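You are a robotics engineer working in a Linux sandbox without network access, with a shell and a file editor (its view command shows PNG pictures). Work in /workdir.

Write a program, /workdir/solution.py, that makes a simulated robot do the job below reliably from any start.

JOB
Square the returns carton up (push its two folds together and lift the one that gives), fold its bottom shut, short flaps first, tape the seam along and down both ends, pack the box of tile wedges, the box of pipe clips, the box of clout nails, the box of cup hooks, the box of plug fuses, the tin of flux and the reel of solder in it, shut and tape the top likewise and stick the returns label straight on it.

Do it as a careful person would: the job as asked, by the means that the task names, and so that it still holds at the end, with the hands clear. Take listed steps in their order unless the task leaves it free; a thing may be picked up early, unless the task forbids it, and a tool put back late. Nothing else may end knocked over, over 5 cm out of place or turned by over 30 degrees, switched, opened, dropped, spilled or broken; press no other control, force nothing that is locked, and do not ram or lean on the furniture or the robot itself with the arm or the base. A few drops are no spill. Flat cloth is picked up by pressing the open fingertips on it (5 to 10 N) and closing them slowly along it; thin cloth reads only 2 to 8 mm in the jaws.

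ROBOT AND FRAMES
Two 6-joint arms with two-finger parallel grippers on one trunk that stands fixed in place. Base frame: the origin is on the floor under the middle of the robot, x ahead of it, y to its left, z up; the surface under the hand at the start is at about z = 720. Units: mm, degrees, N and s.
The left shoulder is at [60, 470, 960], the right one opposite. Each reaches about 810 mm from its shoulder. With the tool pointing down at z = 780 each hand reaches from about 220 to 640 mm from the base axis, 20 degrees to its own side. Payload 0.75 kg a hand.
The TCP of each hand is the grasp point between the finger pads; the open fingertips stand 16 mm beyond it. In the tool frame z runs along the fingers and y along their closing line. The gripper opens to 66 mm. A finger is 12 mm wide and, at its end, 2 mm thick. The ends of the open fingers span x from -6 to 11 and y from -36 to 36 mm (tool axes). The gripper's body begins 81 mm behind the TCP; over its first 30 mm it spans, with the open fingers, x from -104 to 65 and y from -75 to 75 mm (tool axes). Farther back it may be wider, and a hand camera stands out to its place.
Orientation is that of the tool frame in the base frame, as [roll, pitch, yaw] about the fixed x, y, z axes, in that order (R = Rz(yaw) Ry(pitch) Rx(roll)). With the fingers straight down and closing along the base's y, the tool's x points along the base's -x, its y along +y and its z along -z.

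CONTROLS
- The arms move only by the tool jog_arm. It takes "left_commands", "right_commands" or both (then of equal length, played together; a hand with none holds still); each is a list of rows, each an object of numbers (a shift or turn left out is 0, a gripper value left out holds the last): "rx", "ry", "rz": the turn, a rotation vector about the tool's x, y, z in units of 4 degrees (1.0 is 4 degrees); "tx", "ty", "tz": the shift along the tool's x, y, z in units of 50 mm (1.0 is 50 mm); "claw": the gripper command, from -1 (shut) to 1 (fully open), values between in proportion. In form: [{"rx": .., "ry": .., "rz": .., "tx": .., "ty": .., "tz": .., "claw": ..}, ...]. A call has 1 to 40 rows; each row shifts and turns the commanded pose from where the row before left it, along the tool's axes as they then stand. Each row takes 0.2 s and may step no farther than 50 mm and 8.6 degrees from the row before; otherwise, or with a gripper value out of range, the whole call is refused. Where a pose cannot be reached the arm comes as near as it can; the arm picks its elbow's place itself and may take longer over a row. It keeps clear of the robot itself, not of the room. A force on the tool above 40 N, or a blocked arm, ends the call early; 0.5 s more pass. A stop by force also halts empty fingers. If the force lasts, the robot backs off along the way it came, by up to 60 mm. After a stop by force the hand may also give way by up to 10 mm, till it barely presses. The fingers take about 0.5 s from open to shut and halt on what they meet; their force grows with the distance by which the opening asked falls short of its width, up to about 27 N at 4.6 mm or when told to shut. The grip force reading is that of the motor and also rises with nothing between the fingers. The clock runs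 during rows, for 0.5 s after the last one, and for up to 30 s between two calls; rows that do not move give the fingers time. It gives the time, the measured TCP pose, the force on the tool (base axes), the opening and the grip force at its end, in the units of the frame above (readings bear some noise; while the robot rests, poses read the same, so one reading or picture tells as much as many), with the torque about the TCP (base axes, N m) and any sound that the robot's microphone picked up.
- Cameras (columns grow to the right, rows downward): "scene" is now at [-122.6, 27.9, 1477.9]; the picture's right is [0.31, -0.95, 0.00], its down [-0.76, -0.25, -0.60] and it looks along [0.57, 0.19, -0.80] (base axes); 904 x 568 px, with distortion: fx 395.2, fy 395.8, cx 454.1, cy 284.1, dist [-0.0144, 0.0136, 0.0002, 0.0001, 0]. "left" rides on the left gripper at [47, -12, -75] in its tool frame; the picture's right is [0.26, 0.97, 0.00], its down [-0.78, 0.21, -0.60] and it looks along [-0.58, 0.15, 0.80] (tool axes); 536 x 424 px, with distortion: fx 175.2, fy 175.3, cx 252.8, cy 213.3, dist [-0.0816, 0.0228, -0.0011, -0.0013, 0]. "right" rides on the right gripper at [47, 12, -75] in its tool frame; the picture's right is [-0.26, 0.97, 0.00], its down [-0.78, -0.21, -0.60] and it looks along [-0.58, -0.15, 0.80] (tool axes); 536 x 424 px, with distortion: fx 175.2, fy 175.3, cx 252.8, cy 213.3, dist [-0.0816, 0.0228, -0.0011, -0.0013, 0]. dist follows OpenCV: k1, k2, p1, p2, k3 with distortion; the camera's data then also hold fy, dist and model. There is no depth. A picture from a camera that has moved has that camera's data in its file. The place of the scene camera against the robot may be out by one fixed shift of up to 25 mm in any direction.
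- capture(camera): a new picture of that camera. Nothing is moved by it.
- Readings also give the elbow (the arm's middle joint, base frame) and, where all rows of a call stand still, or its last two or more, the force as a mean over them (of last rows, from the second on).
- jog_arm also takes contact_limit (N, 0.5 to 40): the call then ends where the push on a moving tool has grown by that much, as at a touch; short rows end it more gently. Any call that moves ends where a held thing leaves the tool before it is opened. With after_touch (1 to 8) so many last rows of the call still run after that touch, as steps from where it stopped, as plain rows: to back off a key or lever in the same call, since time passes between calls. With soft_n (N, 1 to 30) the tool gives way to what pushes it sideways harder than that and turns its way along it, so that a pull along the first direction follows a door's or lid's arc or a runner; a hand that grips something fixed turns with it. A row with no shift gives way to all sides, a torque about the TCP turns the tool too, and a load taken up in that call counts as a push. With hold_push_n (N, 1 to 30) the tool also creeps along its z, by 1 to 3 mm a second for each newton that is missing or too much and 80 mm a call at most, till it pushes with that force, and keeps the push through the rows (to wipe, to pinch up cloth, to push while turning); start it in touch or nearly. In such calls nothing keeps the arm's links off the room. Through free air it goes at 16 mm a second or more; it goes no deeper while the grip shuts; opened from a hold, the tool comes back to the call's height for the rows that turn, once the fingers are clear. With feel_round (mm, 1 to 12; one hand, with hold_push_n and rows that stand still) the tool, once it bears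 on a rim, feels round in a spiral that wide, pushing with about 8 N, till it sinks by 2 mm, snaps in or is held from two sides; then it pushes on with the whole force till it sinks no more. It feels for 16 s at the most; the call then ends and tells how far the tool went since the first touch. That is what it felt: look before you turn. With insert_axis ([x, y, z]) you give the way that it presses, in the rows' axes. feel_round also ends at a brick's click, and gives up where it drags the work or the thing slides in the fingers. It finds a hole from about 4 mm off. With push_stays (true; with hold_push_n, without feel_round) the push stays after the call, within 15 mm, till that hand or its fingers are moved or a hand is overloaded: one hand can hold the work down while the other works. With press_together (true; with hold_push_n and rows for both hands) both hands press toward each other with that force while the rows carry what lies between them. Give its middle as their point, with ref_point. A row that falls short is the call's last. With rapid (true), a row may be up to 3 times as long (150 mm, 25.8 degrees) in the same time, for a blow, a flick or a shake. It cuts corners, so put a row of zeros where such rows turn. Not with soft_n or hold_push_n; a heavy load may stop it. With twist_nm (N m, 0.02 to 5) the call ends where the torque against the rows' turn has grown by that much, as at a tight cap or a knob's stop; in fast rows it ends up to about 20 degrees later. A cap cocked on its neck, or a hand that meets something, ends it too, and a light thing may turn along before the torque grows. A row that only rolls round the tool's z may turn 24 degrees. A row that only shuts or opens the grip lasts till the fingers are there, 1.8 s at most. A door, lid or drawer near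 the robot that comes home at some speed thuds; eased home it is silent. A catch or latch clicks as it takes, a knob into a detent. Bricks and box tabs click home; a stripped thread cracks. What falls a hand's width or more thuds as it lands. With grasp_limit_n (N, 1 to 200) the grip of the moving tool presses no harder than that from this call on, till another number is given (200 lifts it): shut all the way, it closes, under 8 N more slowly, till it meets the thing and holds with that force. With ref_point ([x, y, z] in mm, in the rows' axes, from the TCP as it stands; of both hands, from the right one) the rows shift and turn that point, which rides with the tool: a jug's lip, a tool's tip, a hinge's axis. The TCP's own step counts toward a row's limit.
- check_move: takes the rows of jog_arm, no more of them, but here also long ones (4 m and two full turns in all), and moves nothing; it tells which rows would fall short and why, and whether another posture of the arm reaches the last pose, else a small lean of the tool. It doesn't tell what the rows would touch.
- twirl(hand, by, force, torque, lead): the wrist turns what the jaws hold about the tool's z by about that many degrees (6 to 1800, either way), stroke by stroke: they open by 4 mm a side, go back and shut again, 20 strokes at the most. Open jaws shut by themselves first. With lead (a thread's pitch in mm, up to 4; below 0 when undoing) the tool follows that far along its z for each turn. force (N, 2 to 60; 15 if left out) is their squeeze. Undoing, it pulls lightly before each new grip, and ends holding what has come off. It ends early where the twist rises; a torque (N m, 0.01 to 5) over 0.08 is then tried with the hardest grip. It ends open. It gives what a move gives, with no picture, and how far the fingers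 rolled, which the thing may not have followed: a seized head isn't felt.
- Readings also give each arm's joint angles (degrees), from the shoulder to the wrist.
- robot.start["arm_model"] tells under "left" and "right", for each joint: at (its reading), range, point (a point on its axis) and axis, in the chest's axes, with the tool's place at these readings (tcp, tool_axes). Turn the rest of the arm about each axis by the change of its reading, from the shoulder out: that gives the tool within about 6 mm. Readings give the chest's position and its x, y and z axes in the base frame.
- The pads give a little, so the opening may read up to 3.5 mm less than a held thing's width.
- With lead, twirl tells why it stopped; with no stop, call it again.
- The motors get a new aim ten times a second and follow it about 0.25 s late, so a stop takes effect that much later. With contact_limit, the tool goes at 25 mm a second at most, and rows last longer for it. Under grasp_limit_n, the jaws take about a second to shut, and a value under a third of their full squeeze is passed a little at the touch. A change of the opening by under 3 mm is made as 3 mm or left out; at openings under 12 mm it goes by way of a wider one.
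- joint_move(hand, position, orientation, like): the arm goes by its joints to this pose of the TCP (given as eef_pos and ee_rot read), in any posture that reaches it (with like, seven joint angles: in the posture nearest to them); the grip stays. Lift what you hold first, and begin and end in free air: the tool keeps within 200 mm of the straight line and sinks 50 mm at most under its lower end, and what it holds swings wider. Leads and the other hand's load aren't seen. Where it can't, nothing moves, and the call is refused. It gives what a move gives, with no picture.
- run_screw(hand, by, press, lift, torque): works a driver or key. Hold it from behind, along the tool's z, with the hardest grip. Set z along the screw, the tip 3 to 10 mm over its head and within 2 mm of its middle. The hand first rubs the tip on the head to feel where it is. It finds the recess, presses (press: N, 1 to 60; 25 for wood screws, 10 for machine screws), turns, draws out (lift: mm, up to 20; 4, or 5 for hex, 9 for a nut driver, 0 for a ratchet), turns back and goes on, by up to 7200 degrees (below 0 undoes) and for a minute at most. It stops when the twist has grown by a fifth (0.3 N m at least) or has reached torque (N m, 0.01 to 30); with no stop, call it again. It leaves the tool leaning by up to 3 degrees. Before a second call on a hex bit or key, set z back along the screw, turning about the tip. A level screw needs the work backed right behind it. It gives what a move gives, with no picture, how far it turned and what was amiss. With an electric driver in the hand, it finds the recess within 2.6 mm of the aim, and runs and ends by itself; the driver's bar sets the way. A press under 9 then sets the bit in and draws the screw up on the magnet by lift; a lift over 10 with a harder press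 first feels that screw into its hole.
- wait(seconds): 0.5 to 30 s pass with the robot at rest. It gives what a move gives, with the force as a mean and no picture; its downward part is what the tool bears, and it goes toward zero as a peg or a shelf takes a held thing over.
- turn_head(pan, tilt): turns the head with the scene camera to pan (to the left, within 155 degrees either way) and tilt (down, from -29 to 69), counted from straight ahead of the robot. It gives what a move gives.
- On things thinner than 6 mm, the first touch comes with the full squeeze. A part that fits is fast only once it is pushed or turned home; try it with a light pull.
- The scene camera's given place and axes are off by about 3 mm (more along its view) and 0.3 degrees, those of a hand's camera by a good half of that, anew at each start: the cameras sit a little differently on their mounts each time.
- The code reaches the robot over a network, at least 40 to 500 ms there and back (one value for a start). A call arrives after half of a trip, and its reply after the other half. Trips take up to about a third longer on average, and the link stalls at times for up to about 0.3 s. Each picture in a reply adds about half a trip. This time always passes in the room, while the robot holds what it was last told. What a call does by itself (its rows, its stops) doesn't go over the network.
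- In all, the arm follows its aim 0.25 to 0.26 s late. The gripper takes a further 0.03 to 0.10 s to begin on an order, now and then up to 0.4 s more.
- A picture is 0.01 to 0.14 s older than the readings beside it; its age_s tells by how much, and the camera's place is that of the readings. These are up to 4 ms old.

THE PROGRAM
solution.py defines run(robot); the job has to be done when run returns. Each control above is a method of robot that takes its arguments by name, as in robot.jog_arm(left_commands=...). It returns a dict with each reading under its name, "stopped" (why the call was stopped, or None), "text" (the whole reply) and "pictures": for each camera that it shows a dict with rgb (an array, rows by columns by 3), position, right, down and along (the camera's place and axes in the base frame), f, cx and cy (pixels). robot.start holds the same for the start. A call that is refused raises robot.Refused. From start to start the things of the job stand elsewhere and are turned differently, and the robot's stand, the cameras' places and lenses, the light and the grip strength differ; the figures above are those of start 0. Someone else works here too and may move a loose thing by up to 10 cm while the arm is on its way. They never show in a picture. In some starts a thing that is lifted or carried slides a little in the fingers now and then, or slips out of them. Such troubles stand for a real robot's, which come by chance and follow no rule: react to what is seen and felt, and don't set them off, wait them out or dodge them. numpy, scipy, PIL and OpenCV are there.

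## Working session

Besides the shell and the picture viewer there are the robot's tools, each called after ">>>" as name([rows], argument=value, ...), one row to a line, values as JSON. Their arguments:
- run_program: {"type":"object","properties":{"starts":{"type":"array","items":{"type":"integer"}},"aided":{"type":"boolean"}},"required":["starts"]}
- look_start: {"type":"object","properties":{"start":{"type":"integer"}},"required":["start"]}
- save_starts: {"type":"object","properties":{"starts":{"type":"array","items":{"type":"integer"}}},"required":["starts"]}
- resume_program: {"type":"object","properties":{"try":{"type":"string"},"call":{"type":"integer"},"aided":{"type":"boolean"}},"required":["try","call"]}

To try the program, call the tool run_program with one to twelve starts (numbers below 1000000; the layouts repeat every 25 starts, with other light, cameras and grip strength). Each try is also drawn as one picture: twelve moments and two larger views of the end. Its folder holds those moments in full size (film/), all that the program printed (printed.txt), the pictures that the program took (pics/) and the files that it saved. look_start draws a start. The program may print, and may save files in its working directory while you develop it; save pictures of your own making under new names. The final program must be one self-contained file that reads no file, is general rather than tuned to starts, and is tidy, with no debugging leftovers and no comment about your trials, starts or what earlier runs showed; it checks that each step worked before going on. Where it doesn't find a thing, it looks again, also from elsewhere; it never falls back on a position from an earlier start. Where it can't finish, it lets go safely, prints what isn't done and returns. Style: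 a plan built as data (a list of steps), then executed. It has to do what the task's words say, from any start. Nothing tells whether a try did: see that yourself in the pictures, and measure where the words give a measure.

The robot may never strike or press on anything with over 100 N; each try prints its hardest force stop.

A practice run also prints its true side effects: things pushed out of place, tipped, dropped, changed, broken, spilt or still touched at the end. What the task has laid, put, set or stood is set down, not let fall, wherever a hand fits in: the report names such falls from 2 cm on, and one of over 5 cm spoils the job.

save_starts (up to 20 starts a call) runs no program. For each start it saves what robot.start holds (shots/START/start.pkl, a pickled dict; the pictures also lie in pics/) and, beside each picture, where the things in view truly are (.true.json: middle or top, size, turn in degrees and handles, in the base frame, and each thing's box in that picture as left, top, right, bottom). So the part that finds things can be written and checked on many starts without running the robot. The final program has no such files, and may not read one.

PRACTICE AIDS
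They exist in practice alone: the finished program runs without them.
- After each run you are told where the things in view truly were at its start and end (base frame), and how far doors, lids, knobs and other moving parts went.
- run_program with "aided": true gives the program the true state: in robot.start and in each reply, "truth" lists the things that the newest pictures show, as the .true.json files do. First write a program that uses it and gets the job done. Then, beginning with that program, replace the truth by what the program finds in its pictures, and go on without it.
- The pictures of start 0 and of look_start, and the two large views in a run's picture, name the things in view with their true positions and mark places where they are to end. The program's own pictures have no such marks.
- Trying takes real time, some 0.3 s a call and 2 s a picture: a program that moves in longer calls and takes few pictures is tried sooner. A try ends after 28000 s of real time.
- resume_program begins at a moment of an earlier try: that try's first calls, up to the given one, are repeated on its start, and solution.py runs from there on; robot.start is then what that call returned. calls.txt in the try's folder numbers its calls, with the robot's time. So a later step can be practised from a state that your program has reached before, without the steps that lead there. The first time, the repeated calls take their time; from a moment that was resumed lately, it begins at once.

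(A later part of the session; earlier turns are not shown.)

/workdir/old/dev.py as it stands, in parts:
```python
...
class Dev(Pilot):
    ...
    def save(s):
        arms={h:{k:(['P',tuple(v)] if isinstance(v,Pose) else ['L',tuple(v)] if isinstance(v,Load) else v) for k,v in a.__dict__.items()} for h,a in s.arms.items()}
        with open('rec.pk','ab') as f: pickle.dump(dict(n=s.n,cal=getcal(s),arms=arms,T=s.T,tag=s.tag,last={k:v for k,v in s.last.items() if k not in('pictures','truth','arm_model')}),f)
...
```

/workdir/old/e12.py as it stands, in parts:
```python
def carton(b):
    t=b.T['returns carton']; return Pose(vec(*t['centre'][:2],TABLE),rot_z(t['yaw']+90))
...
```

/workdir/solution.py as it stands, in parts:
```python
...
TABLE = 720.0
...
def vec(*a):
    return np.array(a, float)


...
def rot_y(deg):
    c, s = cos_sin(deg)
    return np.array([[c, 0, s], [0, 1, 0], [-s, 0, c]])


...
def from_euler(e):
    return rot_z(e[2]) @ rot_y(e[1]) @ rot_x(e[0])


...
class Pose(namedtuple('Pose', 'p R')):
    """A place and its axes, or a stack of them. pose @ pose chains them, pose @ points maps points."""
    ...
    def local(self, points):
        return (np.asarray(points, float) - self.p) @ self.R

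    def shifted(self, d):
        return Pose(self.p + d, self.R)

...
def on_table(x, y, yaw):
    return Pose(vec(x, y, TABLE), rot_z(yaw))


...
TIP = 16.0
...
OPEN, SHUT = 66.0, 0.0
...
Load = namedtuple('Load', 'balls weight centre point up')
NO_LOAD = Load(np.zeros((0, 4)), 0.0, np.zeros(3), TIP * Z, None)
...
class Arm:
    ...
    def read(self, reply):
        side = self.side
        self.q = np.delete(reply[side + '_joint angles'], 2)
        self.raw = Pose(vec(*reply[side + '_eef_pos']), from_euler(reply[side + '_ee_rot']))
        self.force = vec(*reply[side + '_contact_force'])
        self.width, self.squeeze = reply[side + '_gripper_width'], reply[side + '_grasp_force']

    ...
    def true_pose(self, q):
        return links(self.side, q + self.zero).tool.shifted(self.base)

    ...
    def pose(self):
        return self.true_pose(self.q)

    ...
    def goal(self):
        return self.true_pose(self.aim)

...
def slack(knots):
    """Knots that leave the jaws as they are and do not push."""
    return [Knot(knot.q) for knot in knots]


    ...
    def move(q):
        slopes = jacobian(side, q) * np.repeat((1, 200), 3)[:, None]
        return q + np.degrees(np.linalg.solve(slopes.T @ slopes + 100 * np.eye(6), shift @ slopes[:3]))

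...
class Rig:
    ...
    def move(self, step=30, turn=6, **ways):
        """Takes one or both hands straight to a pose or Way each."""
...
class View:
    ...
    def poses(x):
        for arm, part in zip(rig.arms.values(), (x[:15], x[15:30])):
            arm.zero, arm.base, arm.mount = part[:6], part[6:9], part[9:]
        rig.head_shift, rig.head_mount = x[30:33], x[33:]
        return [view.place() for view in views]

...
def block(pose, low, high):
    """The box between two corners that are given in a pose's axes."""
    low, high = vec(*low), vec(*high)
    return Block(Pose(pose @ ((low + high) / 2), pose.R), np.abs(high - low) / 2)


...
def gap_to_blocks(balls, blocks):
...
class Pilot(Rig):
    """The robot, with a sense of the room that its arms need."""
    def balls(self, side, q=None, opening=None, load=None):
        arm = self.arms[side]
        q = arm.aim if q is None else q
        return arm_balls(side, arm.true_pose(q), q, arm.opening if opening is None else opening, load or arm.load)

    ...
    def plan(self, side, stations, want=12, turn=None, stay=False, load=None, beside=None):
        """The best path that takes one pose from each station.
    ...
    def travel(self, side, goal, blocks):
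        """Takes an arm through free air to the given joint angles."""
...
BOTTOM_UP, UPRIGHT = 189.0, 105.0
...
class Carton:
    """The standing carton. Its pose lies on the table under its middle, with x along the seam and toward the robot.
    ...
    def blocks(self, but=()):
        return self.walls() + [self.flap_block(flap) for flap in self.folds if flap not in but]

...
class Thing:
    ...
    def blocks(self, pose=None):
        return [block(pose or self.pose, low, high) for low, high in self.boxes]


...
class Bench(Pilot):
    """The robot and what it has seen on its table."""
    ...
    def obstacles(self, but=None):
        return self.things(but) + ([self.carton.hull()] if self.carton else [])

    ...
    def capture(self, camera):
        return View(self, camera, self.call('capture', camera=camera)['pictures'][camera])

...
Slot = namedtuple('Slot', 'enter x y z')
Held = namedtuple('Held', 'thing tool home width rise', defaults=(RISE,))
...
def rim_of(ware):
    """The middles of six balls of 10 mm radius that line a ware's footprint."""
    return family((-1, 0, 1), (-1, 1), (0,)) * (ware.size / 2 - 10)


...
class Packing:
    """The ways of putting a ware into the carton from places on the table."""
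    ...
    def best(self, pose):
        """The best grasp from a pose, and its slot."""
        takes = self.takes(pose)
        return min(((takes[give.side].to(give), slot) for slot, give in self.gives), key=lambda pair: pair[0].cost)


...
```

```bash
cd /workdir/runs; grep -n "" 123_start300/calls.txt | sed -n 296,322p | cut -d: -f2 | tr '\n' ';'; echo; ls 123_start300/pics | grep png | tail -28 | tr '\n' ' '; echo; ls 123_start302/pics | grep png | tail -75 | head -30 | tr '\n' ' '; echo; sed -n 335,375p 123_start302/calls.txt | tr '\n' ';'; echo; cat ../src/e_carton.py; sed -n 1,279p ../src/d_space.py
```

```text
296 965.0 s jog_arm;297 970.6 s jog_arm;298 975.4 s jog_arm;299 976.7 s jog_arm;300 980.2 s jog_arm;301 984.5 s jog_arm;302 984.9 s capture;303 985.6 s capture;304 990.0 s jog_arm;305 991.8 s jog_arm;306 992.2 s capture;307 994.3 s jog_arm;308 994.7 s capture;309 996.8 s jog_arm;310 998.6 s jog_arm;311 1001.0 s jog_arm;312 1002.7 s jog_arm;313 1007.1 s jog_arm;314 1008.2 s jog_arm;315 1009.3 s joint_move;316 1018.2 s jog_arm;317 1020.8 s jog_arm;318 1024.1 s jog_arm;319 1025.2 s joint_move;320 1025.7 s capture;321 1029.7 s jog_arm;322 1030.1 s capture;
295_left.png 305_scene.png 306_scene.png 309_left.png 311_left.png 321_scene.png 322_scene.png 325_left.png 327_left.png 337_scene.png 338_scene.png 341_left.png 343_left.png 355_scene.png 357_right.png 361_left.png 364_left.png 367_left.png 370_left.png 373_left.png 376_right.png 380_right.png 382_scene.png 383_scene.png 384_scene.png 385_scene.png 386_scene.png 387_scene.png 
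441_left.png 451_scene.png 452_scene.png 455_left.png 457_left.png 467_scene.png 468_scene.png 471_left.png 473_left.png 485_scene.png 488_left.png 491_left.png 494_left.png 497_left.png 500_left.png 503_right.png 506_right.png 508_scene.png 510_left.png 513_left.png 516_left.png 519_left.png 522_left.png 525_right.png 528_right.png 530_scene.png 532_left.png 535_left.png 538_left.png 541_left.png 
335 1027.4 s jog_arm;336 1027.6 s capture;337 1032.6 s jog_arm;338 1034.0 s jog_arm;339 1041.0 s jog_arm;340 1049.9 s jog_arm;341 1056.3 s jog_arm;342 1061.1 s jog_arm;343 1062.5 s jog_arm;344 1068.9 s jog_arm;345 1076.1 s jog_arm;346 1076.3 s capture;347 1077.5 s capture;348 1081.6 s jog_arm;349 1081.8 s capture;350 1083.8 s jog_arm;351 1084.0 s capture;352 1086.0 s jog_arm;353 1087.7 s jog_arm;354 1089.4 s jog_arm;355 1091.0 s jog_arm;356 1096.3 s jog_arm;357 1101.6 s jog_arm;358 1102.8 s jog_arm;359 1106.6 s jog_arm;360 1111.0 s jog_arm;361 1111.2 s capture;362 1112.4 s capture;363 1120.2 s jog_arm;364 1121.2 s jog_arm;365 1121.5 s capture;366 1123.4 s jog_arm;367 1123.7 s capture;368 1125.6 s jog_arm;369 1127.3 s jog_arm;370 1129.1 s jog_arm;371 1130.6 s jog_arm;372 1139.5 s jog_arm;373 1143.3 s jog_arm;374 1148.7 s jog_arm;375 1149.8 s jog_arm;


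# ---------------------------------------------------------------- the carton

HALF_LENGTH, HALF_WIDTH, BOARD, FLAP = 122.0, 87.0, 4.0, 86.0
BOTTOM_UP, UPRIGHT = 189.0, 105.0
NEAR, FAR, LEFT, RIGHT = 0, 180, -90, 90
SHORT, LONG = (NEAR, FAR), (LEFT, RIGHT)
HALF_TUBE = 137.0


class Tube:
    """The carton lying open-ended on a long wall. Its pose lies under that wall's middle, with x away from the robot.

    The short walls rise by an angle from the right: 0 is flat and 90 square."""

    def __init__(self, pose, angle):
        self.pose, self.angle = pose, angle

    def hull(self):
        c, s = cos_sin(self.angle)
        return block(self.pose, (-HALF_TUBE, -122 - 170 * max(c, 0), 0), (HALF_TUBE, 122 - 170 * min(c, 0), 10 + 168 * s))


class Carton:
    """The standing carton. Its pose lies on the table under its middle, with x along the seam and toward the robot.

    An upper flap is named by the heading of its wall in those axes. Its fold is 0 upright and 90 shut."""

    def __init__(self, pose, top):
        self.pose, self.top = pose, top
        self.folds = dict.fromkeys(SHORT + LONG, 0.0)

    def hinge(self, flap):
        """Axes in the middle of a flap's crease: x outward, z up."""
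        out, height = (HALF_LENGTH, self.top - 6) if flap in SHORT else (HALF_WIDTH, self.top - 2)
        return self.pose @ Pose(rot_z(flap) @ vec(out, 0, height), rot_z(flap))

    def flap(self, flap, fold):
        """Axes of a folded flap: x out of its outer face, z from the crease to its edge."""
        return self.hinge(flap) @ turned(rot_y(-fold))

    def flap_block(self, flap, fold=None):
        half = HALF_WIDTH - 4 if flap in SHORT else HALF_LENGTH - 1
        return block(self.flap(flap, self.folds[flap] if fold is None else fold), (-2, -half, 0), (2, half, FLAP))

    def walls(self):
        return [block(self.hinge(flap), (-2, -half, -self.top), (2, half, 0))
                for flaps, half in ((SHORT, HALF_WIDTH), (LONG, HALF_LENGTH)) for flap in flaps]

    def blocks(self, but=()):
        return self.walls() + [self.flap_block(flap) for flap in self.folds if flap not in but]

    def body(self, above=0):
        return block(self.pose, (-HALF_LENGTH - 2, -HALF_WIDTH - 2, 0), (HALF_LENGTH + 2, HALF_WIDTH + 2, self.top + above))

    def hull(self):
        return self.body(max(FLAP * max(cos_sin(fold)[0], 0) for fold in self.folds.values()))


# ---------------------------------------------------------------- keeping clear

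Block = namedtuple('Block', 'pose half')


def block(pose, low, high):
    """The box between two corners that are given in a pose's axes."""
    low, high = vec(*low), vec(*high)
    return Block(Pose(pose @ ((low + high) / 2), pose.R), np.abs(high - low) / 2)


def balls_on(low, high, radius=5, gap=13):
    """Balls (x, y, z, radius) that line the faces of a box."""
    ticks = [np.linspace(a + radius, b - radius, max(2, math.ceil((b - a - 2 * radius) / gap) + 1))
             for a, b in zip(low, high)]
    return np.array([[*p, radius] for p in itertools.product(*ticks) if any(c in (t[0], t[-1]) for c, t in zip(p, ticks))])


def finger_balls():
    balls = []
    for z in (14.5, 10, 4, -3, -11, -20, -30, -42, -55, -68):
        back = min(TIP - z, 61)
        inner, outer, wide = 0.087 * back, 2 + 0.41 * back, np.interp(back, (0, 61), (8.5, 30))
        radius = min((outer - inner) / 2, 6)
        across = np.linspace(radius - wide, wide - radius, math.ceil(2 * (wide - radius) / (4 + radius)) + 1)
        balls += [[x + 2.5, y, z, radius] for x in across for y in {round(inner + radius, 1), round(outer - radius, 1)}]
    return np.array(balls)


FINGER = finger_balls()
PALM = np.vstack([balls_on((-30, -75, -104), (25, 75, -79), 7, 16), balls_on((-104, -25, -140), (-30, 25, -92), 8, 18),
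                  balls_on((30, -28, -98), (65, 28, -72), 7, 16), [[0, 0, z, 36] for z in (-130, -160, -200)]])
TOP, SLAB = block(WORLD, (100, -1000, 0), (1200, 1000, TABLE)), block(WORLD, (-300, -700, 770), (175, 700, 830))
FURNITURE = [TOP, SLAB]


LIMB_RADII = vec(36, 36, 36, 36, 36, 38, 45, 52, 40, 30, 30, 30)
Balls = namedtuple('Balls', 'centres radii')


def arm_balls(side, tool, q, opening, load):
    """Balls that cover an arm, or a stack of them: first the fingers and what they hold, then the hand and links."""
    finger = FINGER + (0, opening / 2, 0, 0)
    hand = np.vstack([finger, finger * (1, -1, 1, 1), load.balls, PALM])
    yaw, lean = np.radians(-SIGN[side] * q[..., 0]), np.radians(q[..., 1] + UPPER_BEND)
    upper = UPPER * np.array([np.cos(yaw) * np.sin(lean), np.sin(yaw) * np.sin(lean), np.cos(lean)]).T[..., None, :]
    elbow, wrist, f = SHOULDER[side] + upper, tool.ahead(-HAND).p[..., None, :], np.linspace(0, 1, 8)[:, None]
    centres = [tool.p[..., None, :] + hand[:, :3] @ tool.R.swapaxes(-1, -2), wrist + f * (elbow - wrist),
               elbow - f[1:5] * upper]
    return Balls(np.concatenate(centres, -2).astype(np.float32), np.append(hand[:, 3], LIMB_RADII).astype(np.float32))


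def gap_to_blocks(balls, blocks):
    gap = np.full(balls.centres.shape[:-2], 100.0)
    points = balls.centres.reshape(-1, 3)
    low, high = points.min(0) - 80, points.max(0) + 80
    for pose, half in blocks:
        extent = np.abs(pose.R) @ half
        if np.all(pose.p + extent > low) and np.all(pose.p - extent < high):
            beyond = np.abs(np.float32(pose.R.T) @ points.T - np.float32(pose.p @ pose.R)[:, None]) - np.float32(half)[:, None]
            apart = np.sqrt((np.maximum(beyond, 0) ** 2).sum(0)) + np.minimum(beyond.max(0), 0)
            gap = np.minimum(gap, (apart.reshape(balls.centres.shape[:-1]) - balls.radii).min(-1))
    return gap


def screens(box, eye, points):
    """Whether a block lies between an eye and each of some points."""
    start = box.pose.local(eye)
    ray = box.pose.local(points) - start + 1e-9
    enter, leave = np.sort([(side * box.half - start) / ray for side in (-1, 1)], 0)
    return np.maximum(enter.max(-1), 0) < np.minimum(leave.min(-1), 1)


def joined(*rooms):
    return Balls(*map(np.concatenate, zip(*rooms)))


def coarse(balls):
    """An arm's balls with only every third one of the hand."""
    some = np.r_[0:len(balls.radii) - 15:3, -15:0]
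    return Balls(balls.centres[..., some, :], balls.radii[some])


def gap_between(balls, others):
    centres, radii = coarse(balls)
    apart = (distance.cdist(centres.reshape(-1, 3), others.centres) - others.radii).min(1)
    return (apart.reshape(centres.shape[:-1]) - radii).min(-1)


def other(side):
    return SIDES[1 - SIDES.index(side)]


def route(side, start, goal, room):
    """Joint angles to pass on a way from start to goal. room(q) tells the arm's clearance."""
    ends = min(room(start), 25) - 1, min(room(goal), 25) - 1

    def length(a, b):
        return norm((a - b) * (6, 5, 4, 2, 2, 1))

    def clear(a, b):
        fractions = np.linspace(0, 1, 2 + int(length(a, b) / 14))
        path = (a + f * (b - a) for f in sorted(fractions, key=lambda v: (v * 7.3) % 1))
        return all(room(q) >= min(25, ends[0] + length(q, start) / 8, ends[1] + length(q, goal) / 8) for q in path)

    if clear(start, goal):
        return [goal]
    random = np.random.default_rng(0)
    f = random.uniform(-0.1, 1.1, (900, 1)) + random.normal(0, 0.2, (900, 6))
    vias = start + f * (goal - start) + random.normal((0, -12, -8, 0, 0, 0), (20, 18, 18, 15, 25, 10), (900, 6))
    vias = sorted((q for q in vias if margin(q) > 6 and q[2] > 25), key=lambda q: length(start, q) + length(q, goal))
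    out, back = [], []
    for via in vias:
        if room(via) < 30 or links(side, via).tool.p[0] < 120:
            continue
        reached, leads_on = clear(start, via), clear(via, goal)
        if reached and leads_on:
            return [via, goal]
        for pair in [(via, b) for b in back[:6]] * reached + [(a, via) for a in out[:6]] * leads_on:
            if clear(*pair):
                return [*pair, goal]
        out += [via] * reached
        back += [via] * leads_on
    raise OutOfReach(f'the {side} hand finds no free way')


def strain(q):
    """How near joint angles come to their limits, to a straight elbow and to a straight wrist."""
    spare, elbow = margin(q), np.nan_to_num(q[..., 2]) - UPPER_BEND
    cost = np.maximum(0, 1 - spare / 12) + 2 * np.maximum(0, 1 - elbow / 40) ** 2
    cost += 0.5 * np.maximum(0, 1 - np.abs(np.nan_to_num(q[..., 4])) / 15)
    return np.where((spare < 2.5) | (elbow < 14), np.inf, cost)


Station = namedtuple('Station', 'poses opening push avoid touch cost', defaults=(NO_PUSH, (), (), 0.0))
Path = namedtuple('Path', 'side knots picks cost room')


def picked(stations, picks):
    return [s._replace(poses=Pose(s.poses.p[picks], s.poses.R[picks]), cost=0.0) for s in stations]


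class Pilot(Rig):
    """The robot, with a sense of the room that its arms need."""

    def balls(self, side, q=None, opening=None, load=None):
        arm = self.arms[side]
        q = arm.aim if q is None else q
        return arm_balls(side, arm.true_pose(q), q, arm.opening if opening is None else opening, load or arm.load)

    def swept(self, side, knots=(Knot(None),), load=None):
        """The room that an arm takes as it stands, or at all of some knots."""
        return joined(*(coarse(self.balls(side, knot.q, knot.opening, load)) for knot in knots))

    def room_at(self, side, station, picks, q, load, partner):
        balls = arm_balls(side, Pose(station.poses.p[picks], station.poses.R[picks]), q, station.opening, load)
        body = Balls(balls.centres[:, -len(PALM) - len(LIMB_RADII):], balls.radii[-len(PALM) - len(LIMB_RADII):])
        shunned = Block(SLAB.pose.shifted(-1.5 * station.push), SLAB.half + 6)
        gaps = [gap_to_blocks(balls, [*station.avoid, SLAB, shunned]), gap_to_blocks(body, [*station.touch, TOP])]
        return np.min(gaps if partner is None else [*gaps, gap_between(balls, partner) - 15], 0)

    def commanded_gap(self, side, station, q):
        """The gap to the other arm as the robot checks it: uncalibrated, and with the command ahead of a pushing hand."""
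        mate, lever = self.arms[other(side)], np.cross(Z, station.poses.p[0] - SHOULDER[side])
        tools = stack([links(side, a).tool for a in q]).shifted(lever * (lever @ station.push) / (1000 * STIFFNESS[0]))
        return gap_between(arm_balls(side, tools, q, station.opening, NO_LOAD),
                           arm_balls(mate.side, mate.sent, mate.order, mate.opening, NO_LOAD))

    def costs(self, side, stations, want, turn, stay, load, partners):
        """Dynamic programming over the stations' poses and both wrist postures."""
        arm, total, before, trail = self.arms[side], None, None, []
        for station, partner in zip(stations, partners):
            count = len(station.poses.p)
            q, axes = arm.options(station.poses).reshape(-1, 6), np.tile(station.poses.R.reshape(-1, 9), (2, 1))
            own = (strain(q).reshape(2, -1) + station.cost).ravel()
            live = np.flatnonzero(own < np.inf)
            if total is None:
                apart = np.abs(q[live] - arm.aim)
                reach, came = 0.02 * apart.sum(1) + np.where(stay & (apart.max(1) > 40), np.inf, 0), live
            else:
                was, was_q, was_axes = before
                barred = distance.cdist(q[live], was_q, 'chebyshev') > 40
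                if turn is None:
                    barred |= live[:, None] % count != was % count
                else:
                    barred |= axes[live] @ was_axes.T < 1 + 2 * cos_sin(turn)[0]
                step = np.where(barred, np.inf, total + 0.04 * distance.cdist(q[live], was_q))
                reach, came = step.min(1), step.argmin(1)
            keep = reach < np.inf
            if not keep.any():
                raise OutOfReach(f'the {side} hand cannot reach {station.poses.p[0].round()}')
            live, reach, came = live[keep], reach[keep], came[keep]
            picks, back = np.unique(live % count, return_inverse=True)
            room = self.room_at(side, station, picks, q[picks], load, partner)[back]
            if partner is not None and station.push[:2].any():
                room = np.minimum(room, self.commanded_gap(side, station, q[live]))
            keep = room > 0
            if not keep.any():
                raise OutOfReach(f'the {side} hand finds no room at {station.poses.p[0].round()}')
            live, room = live[keep], room[keep]
            total = reach[keep] + own[live] + 4 * np.maximum(0, 1 - room / want) ** 2
            before = live, q[live], axes[live]
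            trail.append((live % count, q[live], came[keep], room))
        return total, trail

    def plan(self, side, stations, want=12, turn=None, stay=False, load=None, beside=None):
        """The best path that takes one pose from each station.

        The whole arm keeps clear of a station's blocks to avoid, and all but the fingers and their load of those to
        touch, if it can by want mm. From station to station the tool turns by turn degrees at most; without turn it
        takes the same pick at all of them. With stay the path begins near the present joint angles. The other arm
        takes the room that beside lists, station by station (None for none), or else stands as it does."""
        partners = beside or [self.swept(other(side))]
        partners = partners + partners[-1:] * len(stations)
        total, trail = self.costs(side, stations, want, turn, stay, load or self.arms[side].load, partners)
        at, knots, picks, room = total.argmin(), [], [], math.inf
        for station, (pick, q, came, gap) in zip(stations[::-1], trail[::-1]):
            knots.insert(0, Knot(q[at], station.opening, station.push))
            picks.insert(0, pick[at])
            room, at = min(room, gap[at]), came[at]
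        return Path(side, knots, picks, total.min() / len(stations), room)

    def rate(self, side, stations, want=12, beside=None):
        """For each pick, the cost of the path that takes it at all stations; infinite where there is none."""
        rates = np.full(len(stations[0].poses.p), np.inf)
        try:
            total, trail = self.costs(side, stations, want, None, False, NO_LOAD, [beside] * len(stations))
        except OutOfReach:
            return rates
        np.minimum.at(rates, trail[-1][0], total / len(stations))
        return rates

    def plan_both(self, left, right, **how):
        """Paths that both hands pass side by side, station by station."""
        stations = {'left': left, 'right': right}
        for side in SIDES:
            first = self.plan(side, stations[side], beside=[None], **how)
            taken = [self.swept(side, [knot]) for knot in first.knots]
            try:
                second = self.plan(other(side), stations[other(side)], beside=taken, **how)
            except OutOfReach:
                if side == SIDES[-1]:
                    raise
                continue
            return sorted((first, second), key=lambda path: path.side)

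    def travel(self, side, goal, blocks):
        """Takes an arm through free air to the given joint angles."""
        arm, partner = self.arms[side], self.swept(other(side))
        if np.abs(goal - arm.aim).max() < 0.1:
            return

        def room(q):
            balls = self.balls(side, q)
            if arm.load.up is not None and (arm.true_pose(q).R @ arm.load.up)[2] < -0.25:
                return -1
            return min(gap_to_blocks(balls, [*blocks, *FURNITURE]), gap_between(balls, partner) - 15)

        step, turn = (25, 4) if arm.load.weight else (40, 7)
        self.follow(step, turn, **{side: [Knot(q) for q in route(side, arm.aim, goal, room)]})
        arm.trail = [goal]
        arm.learn()

    def approach(self, path, blocks):
        """Brings a hand to the beginning of its path."""
        side, (q, opening, _) = path.side, path.knots[0]
        self.travel(side, q, blocks)
        if opening != self.arms[side].opening:
            self.grip(**{side: opening})

    def tread(self, paths, first, end, step, turn=6):
        """Takes hands along a part of their paths, side by side."""
        self.follow(step, turn, **{path.side: path.knots[first:end] for path in paths})

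    def retreat(self, *paths):
        """Takes hands back along their paths without pushing."""
        self.follow(14, **{path.side: slack(path.knots[::-1]) for path in paths})
```

```bash
cd /workdir; mkdir -p x; cat > x/hold.py <<'Q'
import numpy as np, pickle
from scipy.spatial.transform import Rotation as Ro
def run(robot):
    r=robot.start
    def tell(r,tag):
        p=np.array(r['left_eef_pos']); R=Ro.from_euler('xyz',r['left_ee_rot'],degrees=True).as_matrix()
        o=[tag,round(r['t'],1),p.round(),'z-axis',R[:,2].round(2),'y-axis',R[:,1].round(2),'w',r['left_gripper_width'],r['left_grasp_force'],r.get('stopped'),r.get('heard')]
        print(*o); return p,R
    p,R=tell(r,'start')
    def see():
        c=robot.capture(camera='left')
        for t in c.get('truth') or []:
            if 'reel' in t['name'] or 'tin' in t['name']:
                print('   ',t['name'],t['centre'],'local',((np.array(t['centre'])-p)@R).round(1),'tilt',t.get('tilt'))
    see()
    for i in range(6):
        r=robot.wait(seconds=1.0); p,R=tell(r,'wait'); see()
    robot.capture(camera='scene')
Q
cp x/hold.py solution.py
```

```text
(no output)
```

>>> resume_program(try="123_start300", call=312, aided=true)

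```text
start 300: the program ran to its end; ended at 1020 s after 14 calls; force stops 0; side effects: returns solder is still touched; picture: runs/124_start300/film.png
truly, at the start (base frame, mm): returns carton middle [318.0, -11.0, 722.0], turned -79.0 degrees; box of tile wedges middle [567.0, 162.0, 738.0], turned 11.0 degrees; returns carton inside top [274.0, -20.0, 808.0], turned -79.0 degrees; box of pipe clips middle [280.0, 210.0, 737.0], turned 10.0 degrees; box of clout nails middle [457.0, 198.0, 736.0], turned 13.0 degrees; box of cup hooks middle [284.0, 342.0, 734.0], turned -62.0 degrees; box of plug fuses middle [534.0, -17.0, 731.0], turned -28.0 degrees; tin of flux middle [488.0, 361.0, 737.0], turned 29.0 degrees; reel of solder middle [594.0, 268.0, 734.0], turned -48.0 degrees; returns label middle [708.0, -230.0, 795.0], turned -99.0 degrees; returns carton left wall middle [311.0, 23.0, 729.0], turned to 2.0 degrees (shut 90.0, open 0.0); returns carton left top flap middle [399.0, 41.0, 729.0], turned to 0.0 degrees (shut 90.0, open 0.0); returns carton left bottom flap middle [223.0, 6.0, 729.0], turned to 0.0 degrees (shut 90.0, open 0.0); returns carton front bottom flap middle [226.0, -29.0, 722.0], turned to 0.0 degrees (shut 90.0, open 0.0); returns carton front top flap middle [410.0, 7.0, 722.0], turned to 0.0 degrees (shut 90.0, open 0.0); returns carton back wall middle [351.0, -178.0, 732.0], turned to 178.0 degrees (shut 90.0, open 0.0)
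truly, at the end (base frame, mm): returns carton middle [367.0, 58.0, 772.0], turned -19.0 degrees; box of tile wedges middle [394.0, -88.0, 745.0], turned -18.0 degrees; returns carton inside top [338.0, -24.0, 728.0], turned -19.0 degrees; box of pipe clips middle [415.0, -9.0, 744.0], turned 160.0 degrees; box of clout nails middle [322.0, -59.0, 742.0], turned -19.0 degrees; box of cup hooks middle [345.0, 14.0, 740.0], turned -18.0 degrees; box of plug fuses middle [384.0, -74.0, 774.0], turned -16.0 degrees; tin of flux middle [328.0, -66.0, 774.0], turned 32.0 degrees; reel of solder middle [599.0, 266.0, 821.0], turned -46.0 degrees; returns label middle [708.0, -230.0, 795.0], turned -99.0 degrees; carton leaflet middle [775.0, 79.0, 853.0], turned -89.0 degrees; returns carton front top flap middle [366.0, 57.0, 866.0], turned to 0.3 degrees (shut 90.0, open 0.0); returns carton right top flap middle [456.0, -66.0, 862.0], turned to -0.0 degrees (shut 90.0, open 0.0); red tape gun middle [461.0, -399.0, 749.0], turned 18.0 degrees; returns carton right wall middle [456.0, -66.0, 772.0], turned to 87.7 degrees (shut 90.0, open 0.0); returns carton front bottom flap middle [352.0, 17.0, 722.0], turned to 90.2 degrees (shut 90.0, open 0.0)
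truly, parts that move: returns carton left wall turns from 90 (shut) to 0 (open) degrees: 2 at the start, 2 to 135 on the way, 87.7 at the end; returns carton left top flap turns from 90 (shut) to 0 (open) degrees: 0 at the start, 0 to 0 on the way, 0 at the end; returns carton left bottom flap turns from 90 (shut) to 0 (open) degrees: 0 at the start, 0 to 144.1 on the way, 89.9 at the end; returns carton front bottom flap turns from 90 (shut) to 0 (open) degrees: 0 at the start, -1.5 to 90.3 on the way, 90.2 at the end; returns carton front top flap turns from 90 (shut) to 0 (open) degrees: 0 at the start, -0.1 to 5.1 on the way, 0.3 at the end; returns carton back wall turns from 90 (shut) to 0 (open) degrees: 178 at the start, 45 to 178 on the way, 92.3 at the end; returns carton back bottom flap turns from 90 (shut) to 0 (open) degrees: 0 at the start, -2.7 to 90.3 on the way, 90 at the end; returns carton back top flap turns from 90 (shut) to 0 (open) degrees: 0 at the start, -0.7 to 1.7 on the way, 0.2 at the end
start 1002.7 [593. 268. 830.] z-axis [ 0.24 -0.05 -0.97] y-axis [0.31 0.95 0.03] w 49.4 33.2 None None
    tin of flux [328.0, -66.0, 774.0] local [ 156.6 -400.2    7.1] tilt 3
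    reel of solder [597.0, 268.0, 814.0] local [ 0.1  1.  16.5] tilt 2
wait 1005.3 [593. 267. 831.] z-axis [ 0.25 -0.05 -0.97] y-axis [0.31 0.95 0.03] w 49.4 32.9 None None
    tin of flux [328.0, -66.0, 774.0] local [ 157.4 -399.9    8. ] tilt 3
    reel of solder [597.0, 267.0, 816.0] local [ 0.2  0.4 15.8] tilt 2
wait 1008.0 [594. 267. 832.] z-axis [ 0.25 -0.06 -0.97] y-axis [0.31 0.95 0.02] w 49.4 33.4 None None
    tin of flux [328.0, -66.0, 774.0] local [ 158.1 -399.9    9.1] tilt 3
    reel of solder [598.0, 267.0, 817.0] local [-0.3  0.7 16. ] tilt 2
wait 1010.4 [594. 267. 834.] z-axis [ 0.25 -0.06 -0.97] y-axis [0.31 0.95 0.02] w 49.4 33.2 None None
    tin of flux [328.0, -66.0, 774.0] local [ 158.9 -399.8   10. ] tilt 3
    reel of solder [598.0, 267.0, 818.0] local [ 0.2  0.8 16.2] tilt 2
wait 1013.0 [594. 267. 834.] z-axis [ 0.25 -0.06 -0.97] y-axis [0.31 0.95 0.02] w 49.4 33.0 None None
    tin of flux [328.0, -66.0, 774.0] local [ 159.4 -399.5   10.4] tilt 3
    reel of solder [598.0, 267.0, 819.0] local [ 0.5  1.1 15.9] tilt 2
wait 1015.5 [594. 266. 835.] z-axis [ 0.25 -0.06 -0.97] y-axis [0.31 0.95 0.02] w 49.4 32.8 None None
    tin of flux [328.0, -66.0, 774.0] local [ 159.8 -399.4   11. ] tilt 3
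    reel of solder [598.0, 266.0, 820.0] local [ 0.3  0.3 15.9] tilt 2
wait 1018.0 [595. 266. 836.] z-axis [ 0.25 -0.06 -0.97] y-axis [0.31 0.95 0.02] w 49.4 32.6 None None
    tin of flux [328.0, -66.0, 774.0] local [ 160.5 -399.6   11.4] tilt 3
    reel of solder [599.0, 266.0, 820.0] local [ 0.   0.5 16.6] tilt 2
```

```bash
cd /workdir; ls runs/124_start300/pics runs/124_start300; python3 - <<'Q'
from PIL import Image
import glob
L=sorted(glob.glob('/workdir/runs/124_start300/pics/*left.png')); S=sorted(glob.glob('/workdir/runs/124_start300/pics/*scene.png'))
a=Image.open(L[0]); b=Image.open(S[-1]).crop((150,30,750,454))
m=Image.new('RGB',(536+600,424)); m.paste(a,(0,0)); m.paste(b,(536,0)); m.save('/workdir/w/m.jpg')
Q
```

```text
runs/124_start300:
calls.txt
film
film.png
pics
printed.txt
solution.py

runs/124_start300/pics:
360_left.json
360_left.png
362_left.json
362_left.png
365_left.json
365_left.png
367_left.json
367_left.png
369_left.json
369_left.png
371_left.json
371_left.png
373_left.json
373_left.png
374_scene.json
374_scene.png
```

View /workdir/w/m.jpg

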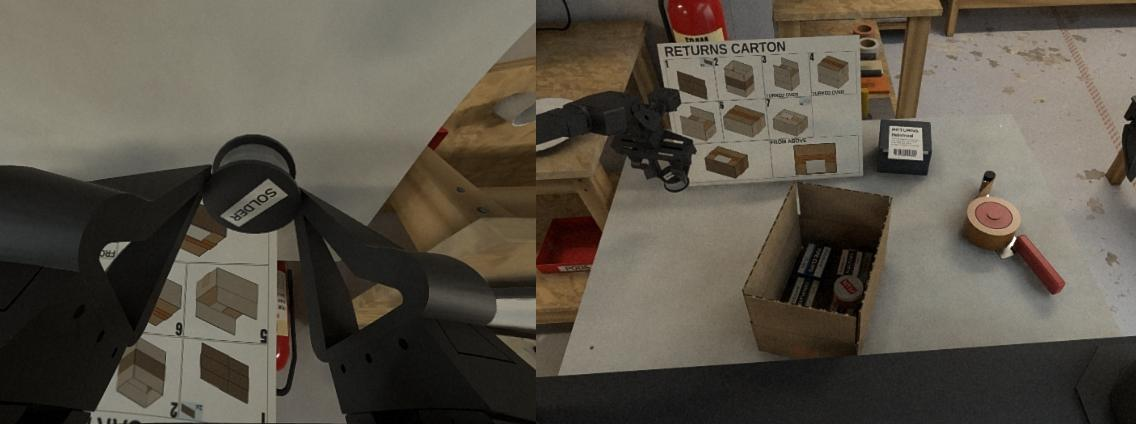

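```bash
cd /workdir; cat > x/carry.py <<'Q'

def run(robot):
    b=Pilot(robot); a=b.left; a.load=Load(np.zeros((0,4)),1.5,TIP*Z,TIP*Z,None); a.borne=1.5; a.opening=SHUT
    def see(tag):
        c=robot.capture(camera='left')
        o=[tag,a.pose.p.round(),'w',a.width,a.squeeze]
        for t in c.get('truth') or []:
            if 'reel' in t['name']: o+=[t['centre'],'local',a.raw.local(vec(*t['centre'])).round(1),'tilt',t.get('tilt')]
        print(*o)
    see('start')
    P=a.pose
    for p in [(540,215,900),(480,150,965),(410,75,975),(348,6,950)]:
        try: b.move(25,4,left=Pose(vec(*p),P.R))
        except Trouble as e: print('TROUBLE',e,a.pose.p.round())
        see('move')
    robot.capture(camera='scene')
Q
cat src/[a-d]_*.py x/carry.py > solution.py; python3 -c "compile(open('/workdir/solution.py').read(),'s','exec')"
```

```text
(no output)
```

>>> resume_program(try="123_start300", call=312, aided=true)

```text
start 300: the program ran to its end; ended at 1014 s after 10 calls; force stops 0; side effects: returns solder is still touched; picture: runs/125_start300/film.png
truly, at the start (base frame, mm): returns carton middle [318.0, -11.0, 722.0], turned -79.0 degrees; box of tile wedges middle [567.0, 162.0, 738.0], turned 11.0 degrees; returns carton inside top [274.0, -20.0, 808.0], turned -79.0 degrees; box of pipe clips middle [280.0, 210.0, 737.0], turned 10.0 degrees; box of clout nails middle [457.0, 198.0, 736.0], turned 13.0 degrees; box of cup hooks middle [284.0, 342.0, 734.0], turned -62.0 degrees; box of plug fuses middle [534.0, -17.0, 731.0], turned -28.0 degrees; tin of flux middle [488.0, 361.0, 737.0], turned 29.0 degrees; reel of solder middle [594.0, 268.0, 734.0], turned -48.0 degrees; returns label middle [708.0, -230.0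, 795.0], turned -99.0 degrees; returns carton left wall middle [311.0, 23.0, 729.0], turned to 2.0 degrees (shut 90.0, open 0.0); returns carton left top flap middle [399.0, 41.0, 729.0], turned to 0.0 degrees (shut 90.0, open 0.0); returns carton left bottom flap middle [223.0, 6.0, 729.0], turned to 0.0 degrees (shut 90.0, open 0.0); returns carton front bottom flap middle [226.0, -29.0, 722.0], turned to 0.0 degrees (shut 90.0, open 0.0); returns carton front top flap middle [410.0, 7.0, 722.0], turned to 0.0 degrees (shut 90.0, open 0.0); returns carton back wall middle [351.0, -178.0, 732.0], turned to 178.0 degrees (shut 90.0, open 0.0)
truly, at the end (base frame, mm): returns carton middle [367.0, 58.0, 772.0], turned -19.0 degrees; box of tile wedges middle [394.0, -88.0, 745.0], turned -18.0 degrees; returns carton inside top [338.0, -24.0, 728.0], turned -19.0 degrees; box of pipe clips middle [415.0, -9.0, 744.0], turned 160.0 degrees; box of clout nails middle [322.0, -59.0, 742.0], turned -19.0 degrees; box of cup hooks middle [345.0, 14.0, 740.0], turned -18.0 degrees; box of plug fuses middle [384.0, -74.0, 774.0], turned -16.0 degrees; tin of flux middle [328.0, -66.0, 774.0], turned 32.0 degrees; reel of solder middle [350.0, 6.0, 952.0], turned -47.0 degrees; returns label middle [708.0, -230.0, 795.0], turned -99.0 degrees; returns carton front top flap middle [366.0, 57.0, 866.0], turned to 0.3 degrees (shut 90.0, open 0.0); returns carton back top flap middle [315.0, -108.0, 866.0], turned to 0.2 degrees (shut 90.0, open 0.0); returns carton left top flap middle [226.0, 15.0, 862.0], turned to 0.0 degrees (shut 90.0, open 0.0); returns carton right top flap middle [456.0, -66.0, 862.0], turned to -0.0 degrees (shut 90.0, open 0.0); returns carton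 back wall middle [315.0, -108.0, 772.0], turned to 92.3 degrees (shut 90.0, open 0.0); returns carton left wall middle [226.0, 15.0, 772.0], turned to 87.7 degrees (shut 90.0, open 0.0)
truly, parts that move: returns carton left wall turns from 90 (shut) to 0 (open) degrees: 2 at the start, 2 to 87.7 on the way, 87.7 at the end; returns carton left top flap turns from 90 (shut) to 0 (open) degrees: 0 at the start, 0 to 0 on the way, 0 at the end; returns carton left bottom flap turns from 90 (shut) to 0 (open) degrees: 0 at the start, 0 to 0 on the way, 0 at the end; returns carton front bottom flap turns from 90 (shut) to 0 (open) degrees: 0 at the start, 0 to 90.2 on the way, 90.2 at the end; returns carton front top flap turns from 90 (shut) to 0 (open) degrees: 0 at the start, 0 to 0.3 on the way, 0.3 at the end; returns carton back wall turns from 90 (shut) to 0 (open) degrees: 178 at the start, 92.3 to 178 on the way, 92.3 at the end; returns carton right top flap turns from 90 (shut) to 0 (open) degrees: -0 at the start, -0 to -0 on the way, -0 at the end; returns carton right wall turns from 90 (shut) to 0 (open) degrees: 87.7 at the start, 87.7 to 87.7 on the way, 87.7 at the end
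start [593. 268. 830.] w 49.4 33.2 [597.0, 268.0, 814.0] local [ 0.1  1.  16.5] tilt 2
move [541. 212. 919.] w 49.4 32.9 [545.0, 212.0, 904.0] local [ 0.6  0.8 15.8] tilt 4
move [477. 149. 983.] w 49.4 33.1 [480.0, 149.0, 968.0] local [ 1.   0.2 15.8] tilt 4
move [407.  75. 994.] w 49.4 33.1 [410.0, 75.0, 979.0] local [ 1.7  0.2 15.6] tilt 4
move [346.   6. 968.] w 49.4 33.0 [350.0, 6.0, 952.0] local [ 0.6  0.7 16. ] tilt 4
```

```bash
cd /workdir; cat > x/carry2.py <<'Q'

def run(robot):
    b=Bench(robot); a=b.left; a.opening=SHUT; b.unexplored=[]
    b.carton=Carton(on_table(338,-24,161),UPRIGHT)
    b.gun.pose=on_table(400,-420,18); b.label.pose=on_table(708,-230,-9)
    b.leaflet=[block(Pose(vec(690,0,TABLE),rot_y(30)),(0,-140,0),(200,600,330))]
    for w,s in zip(b.wares,[Slot(-55,-55,-38,8),Slot(-55,-55,38,8),Slot(9,9,-38,8),Slot(9,9,38,8),Slot(-55,-55,-32,44),Slot(0,0,32,44)]): w.slot=s
    ware=b.wares[6]; pose=on_table(594,268,-48); ware.pose=pose
    grasp,slot=Packing(b,ware,b.carton).best(pose); print(slot,grasp.side,grasp.cost)
    print('take',grasp.take[0].poses.p.round(),grasp.take[0].poses.R[0][:,2].round(2),grasp.take[0].poses.R[0][:,1].round(2))
    print('give',grasp.give[0].poses.p.round(),grasp.give[0].poses.R[0][:,2].round(2),grasp.give[0].poses.R[0][:,1].round(2))
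    held=pose.shifted(82*Z)
    rims = held @ np.vstack([rim_of(ware) + up * Z for up in (10, ware.size[2] - 10)])
    a.load = Load(np.column_stack([a.goal.local(rims), np.full(len(rims), 12)]), 1.5, TIP * Z, TIP * Z, None); a.borne=1.5
    a.held,ware.pose=Held(ware,a.goal,pose,a.width),None
    knots = slack(b.plan('left', grasp.give, load=NO_LOAD).knots)
    print('q',a.aim.round(),'->',knots[0].q.round())
    play=b.play
    def p2(rows,tries=3):
        for i,k in enumerate(rows['left']):
            P=a.true_pose(k.q); print(i+1,k.q.round(),P.p.round(),P.R[:,2].round(2),'gap',float(gap_to_blocks(b.balls('left',k.q),b.obstacles())).__round__(),float(gap_to_blocks(b.balls('left',k.q),b.carton.blocks())).__round__())
        play(rows,tries)
    b.play=p2
    try: b.travel('left', knots[0].q, b.obstacles())
    except Trouble as e: print('TROUBLE',e,a.pose.p.round())
    c=robot.capture(camera='left')
    for t in c.get('truth') or []:
        if 'reel' in t['name']: print(t['centre'],'local',a.raw.local(vec(*t['centre'])).round(1),'tilt',t.get('tilt'))
    robot.capture(camera='scene')
Q
cat src/[a-m]_*.py x/carry2.py > solution.py; python3 -c "compile(open('/workdir/solution.py').read(),'s','exec')"
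```

```text
(no output)
```

>>> resume_program(try="123_start300", call=312, aided=true)

```text
start 300: the program ran to its end; ended at 1010 s after 3 calls; force stops 0; side effects: returns solder is still touched; picture: runs/126_start300/film.png
truly, at the start (base frame, mm): returns carton middle [318.0, -11.0, 722.0], turned -79.0 degrees; box of tile wedges middle [567.0, 162.0, 738.0], turned 11.0 degrees; returns carton inside top [274.0, -20.0, 808.0], turned -79.0 degrees; box of pipe clips middle [280.0, 210.0, 737.0], turned 10.0 degrees; box of clout nails middle [457.0, 198.0, 736.0], turned 13.0 degrees; box of cup hooks middle [284.0, 342.0, 734.0], turned -62.0 degrees; box of plug fuses middle [534.0, -17.0, 731.0], turned -28.0 degrees; tin of flux middle [488.0, 361.0, 737.0], turned 29.0 degrees; reel of solder middle [594.0, 268.0, 734.0], turned -48.0 degrees; returns label middle [708.0, -230.0, 795.0], turned -99.0 degrees; returns carton left wall middle [311.0, 23.0, 729.0], turned to 2.0 degrees (shut 90.0, open 0.0); returns carton left top flap middle [399.0, 41.0, 729.0], turned to 0.0 degrees (shut 90.0, open 0.0); returns carton left bottom flap middle [223.0, 6.0, 729.0], turned to 0.0 degrees (shut 90.0, open 0.0); returns carton front bottom flap middle [226.0, -29.0, 722.0], turned to 0.0 degrees (shut 90.0, open 0.0); returns carton front top flap middle [410.0, 7.0, 722.0], turned to 0.0 degrees (shut 90.0, open 0.0); returns carton back wall middle [351.0, -178.0, 732.0], turned to 178.0 degrees (shut 90.0, open 0.0)
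truly, at the end (base frame, mm): returns carton middle [367.0, 58.0, 772.0], turned -19.0 degrees; box of tile wedges middle [394.0, -88.0, 745.0], turned -18.0 degrees; returns carton inside top [338.0, -24.0, 728.0], turned -19.0 degrees; box of pipe clips middle [415.0, -9.0, 744.0], turned 160.0 degrees; box of clout nails middle [322.0, -59.0, 742.0], turned -19.0 degrees; box of cup hooks middle [345.0, 14.0, 740.0], turned -18.0 degrees; box of plug fuses middle [384.0, -74.0, 774.0], turned -16.0 degrees; tin of flux middle [328.0, -66.0, 774.0], turned 32.0 degrees; reel of solder middle [350.0, 11.0, 960.0], turned -47.0 degrees; returns label middle [708.0, -230.0, 795.0], turned -99.0 degrees; returns carton front top flap middle [366.0, 57.0, 866.0], turned to 0.3 degrees (shut 90.0, open 0.0); returns carton back top flap middle [315.0, -108.0, 866.0], turned to 0.2 degrees (shut 90.0, open 0.0); returns carton left top flap middle [226.0, 15.0, 862.0], turned to 0.0 degrees (shut 90.0, open 0.0); returns carton right top flap middle [456.0, -66.0, 862.0], turned to -0.0 degrees (shut 90.0, open 0.0); returns carton left wall middle [226.0, 15.0, 772.0], turned to 87.7 degrees (shut 90.0, open 0.0); returns carton back wall middle [315.0, -108.0, 772.0], turned to 92.3 degrees (shut 90.0, open 0.0)
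truly, parts that move: returns carton left wall turns from 90 (shut) to 0 (open) degrees: 2 at the start, 2 to 87.7 on the way, 87.7 at the end; returns carton left top flap turns from 90 (shut) to 0 (open) degrees: 0 at the start, 0 to 0 on the way, 0 at the end; returns carton left bottom flap turns from 90 (shut) to 0 (open) degrees: 0 at the start, 0 to 0 on the way, 0 at the end; returns carton front bottom flap turns from 90 (shut) to 0 (open) degrees: 0 at the start, 0 to 90.2 on the way, 90.2 at the end; returns carton front top flap turns from 90 (shut) to 0 (open) degrees: 0 at the start, 0 to 0.3 on the way, 0.3 at the end; returns carton back wall turns from 90 (shut) to 0 (open) degrees: 178 at the start, 92.3 to 178 on the way, 92.3 at the end; returns carton right top flap turns from 90 (shut) to 0 (open) degrees: -0 at the start, -0 to -0 on the way, -0 at the end; returns carton right wall turns from 90 (shut) to 0 (open) degrees: 87.7 at the start, 87.7 to 87.7 on the way, 87.7 at the end
Slot(enter=0, x=0, y=-32, z=np.float64(42.0)) left 1.3912602740878441
take [[594. 268. 834.]] [ 0.25 -0.08 -0.97] [0.31 0.95 0.  ]
give [[348.   6. 957.]] [ 0.35  0.23 -0.91] [0.31 0.89 0.34]
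q [22. 42. 71. -3. 52.  5.] -> [ 67.  45.  44. -25.  95.  44.]
1 [24. 42. 69. -5. 54.  7.] [594. 250. 845.] [ 0.27 -0.05 -0.96] gap 100 100
2 [26. 42. 67. -6. 55.  8.] [595. 232. 860.] [ 0.29 -0.04 -0.95] gap 100 100
3 [28. 41. 64. -8. 57. 10.] [594. 214. 876.] [ 0.32 -0.04 -0.95] gap 100 100
4 [ 30.  41.  62. -10.  58.  12.] [593. 196. 892.] [ 0.35 -0.04 -0.94] gap 100 100
5 [ 32.  41.  60. -11.  60.  14.] [590. 179. 909.] [ 0.38 -0.04 -0.93] gap 100 100
6 [ 34.  40.  58. -13.  61.  15.] [586. 162. 926.] [ 0.41 -0.04 -0.91] gap 100 100
7 [ 36.  40.  55. -15.  63.  17.] [581. 145. 943.] [ 0.44 -0.04 -0.9 ] gap 100 100
8 [ 38.  40.  53. -16.  64.  19.] [575. 129. 961.] [ 0.46 -0.04 -0.88] gap 100 100
9 [ 40.  40.  51. -18.  66.  21.] [568. 113. 979.] [ 0.49 -0.05 -0.87] gap 100 100
10 [ 42.  39.  48. -20.  67.  22.] [560.  98. 997.] [ 0.52 -0.05 -0.85] gap 100 100
11 [ 44.  39.  46. -22.  69.  24.] [ 551.   84. 1015.] [ 0.55 -0.06 -0.83] gap 100 100
12 [ 47.  40.  46. -22.  71.  26.] [ 532.   72. 1007.] [ 0.52 -0.04 -0.85] gap 84 87
13 [ 49.  40.  46. -22.  74.  28.] [513.  60. 999.] [ 0.5  -0.02 -0.87] gap 66 68
14 [ 51.  41.  45. -22.  77.  30.] [493.  50. 992.] [ 0.47  0.01 -0.88] gap 52 54
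15 [ 53.  41.  45. -23.  79.  32.] [473.  41. 986.] [ 0.45  0.03 -0.89] gap 42 44
16 [ 56.  42.  45. -23.  82.  34.] [452.  33. 980.] [ 0.43  0.06 -0.9 ] gap 36 38
17 [ 58.  43.  45. -23.  85.  36.] [432.  26. 974.] [ 0.41  0.09 -0.91] gap 30 33
18 [ 60.  43.  44. -24.  87.  38.] [411.  20. 969.] [ 0.39  0.13 -0.91] gap 24 33
19 [ 62.  44.  44. -24.  90.  40.] [390.  14. 965.] [ 0.37  0.16 -0.91] gap 19 32
20 [ 65.  44.  44. -24.  93.  42.] [369.  10. 960.] [ 0.36  0.19 -0.91] gap 14 32
21 [ 67.  45.  44. -25.  95.  44.] [348.   6. 957.] [ 0.35  0.23 -0.91] gap 10 34
[350.0, 11.0, 960.0] local [ 2.9  0.8 17.5] tilt 20
```

```bash
cd /workdir; cat > x/after.py <<'Q'
def run(robot):
    r=robot.start
    print({k:v for k,v in r.items() if k not in('pictures','truth','arm_model','text')})
    for cam in('left','scene'):
        c=robot.capture(camera=cam)
        for t in c.get('truth') or []:
            if 'reel' in t['name'] or 'top flap' in t['name']: print('   ',cam,t)
Q
cp x/after.py solution.py
```

```text
(no output)
```

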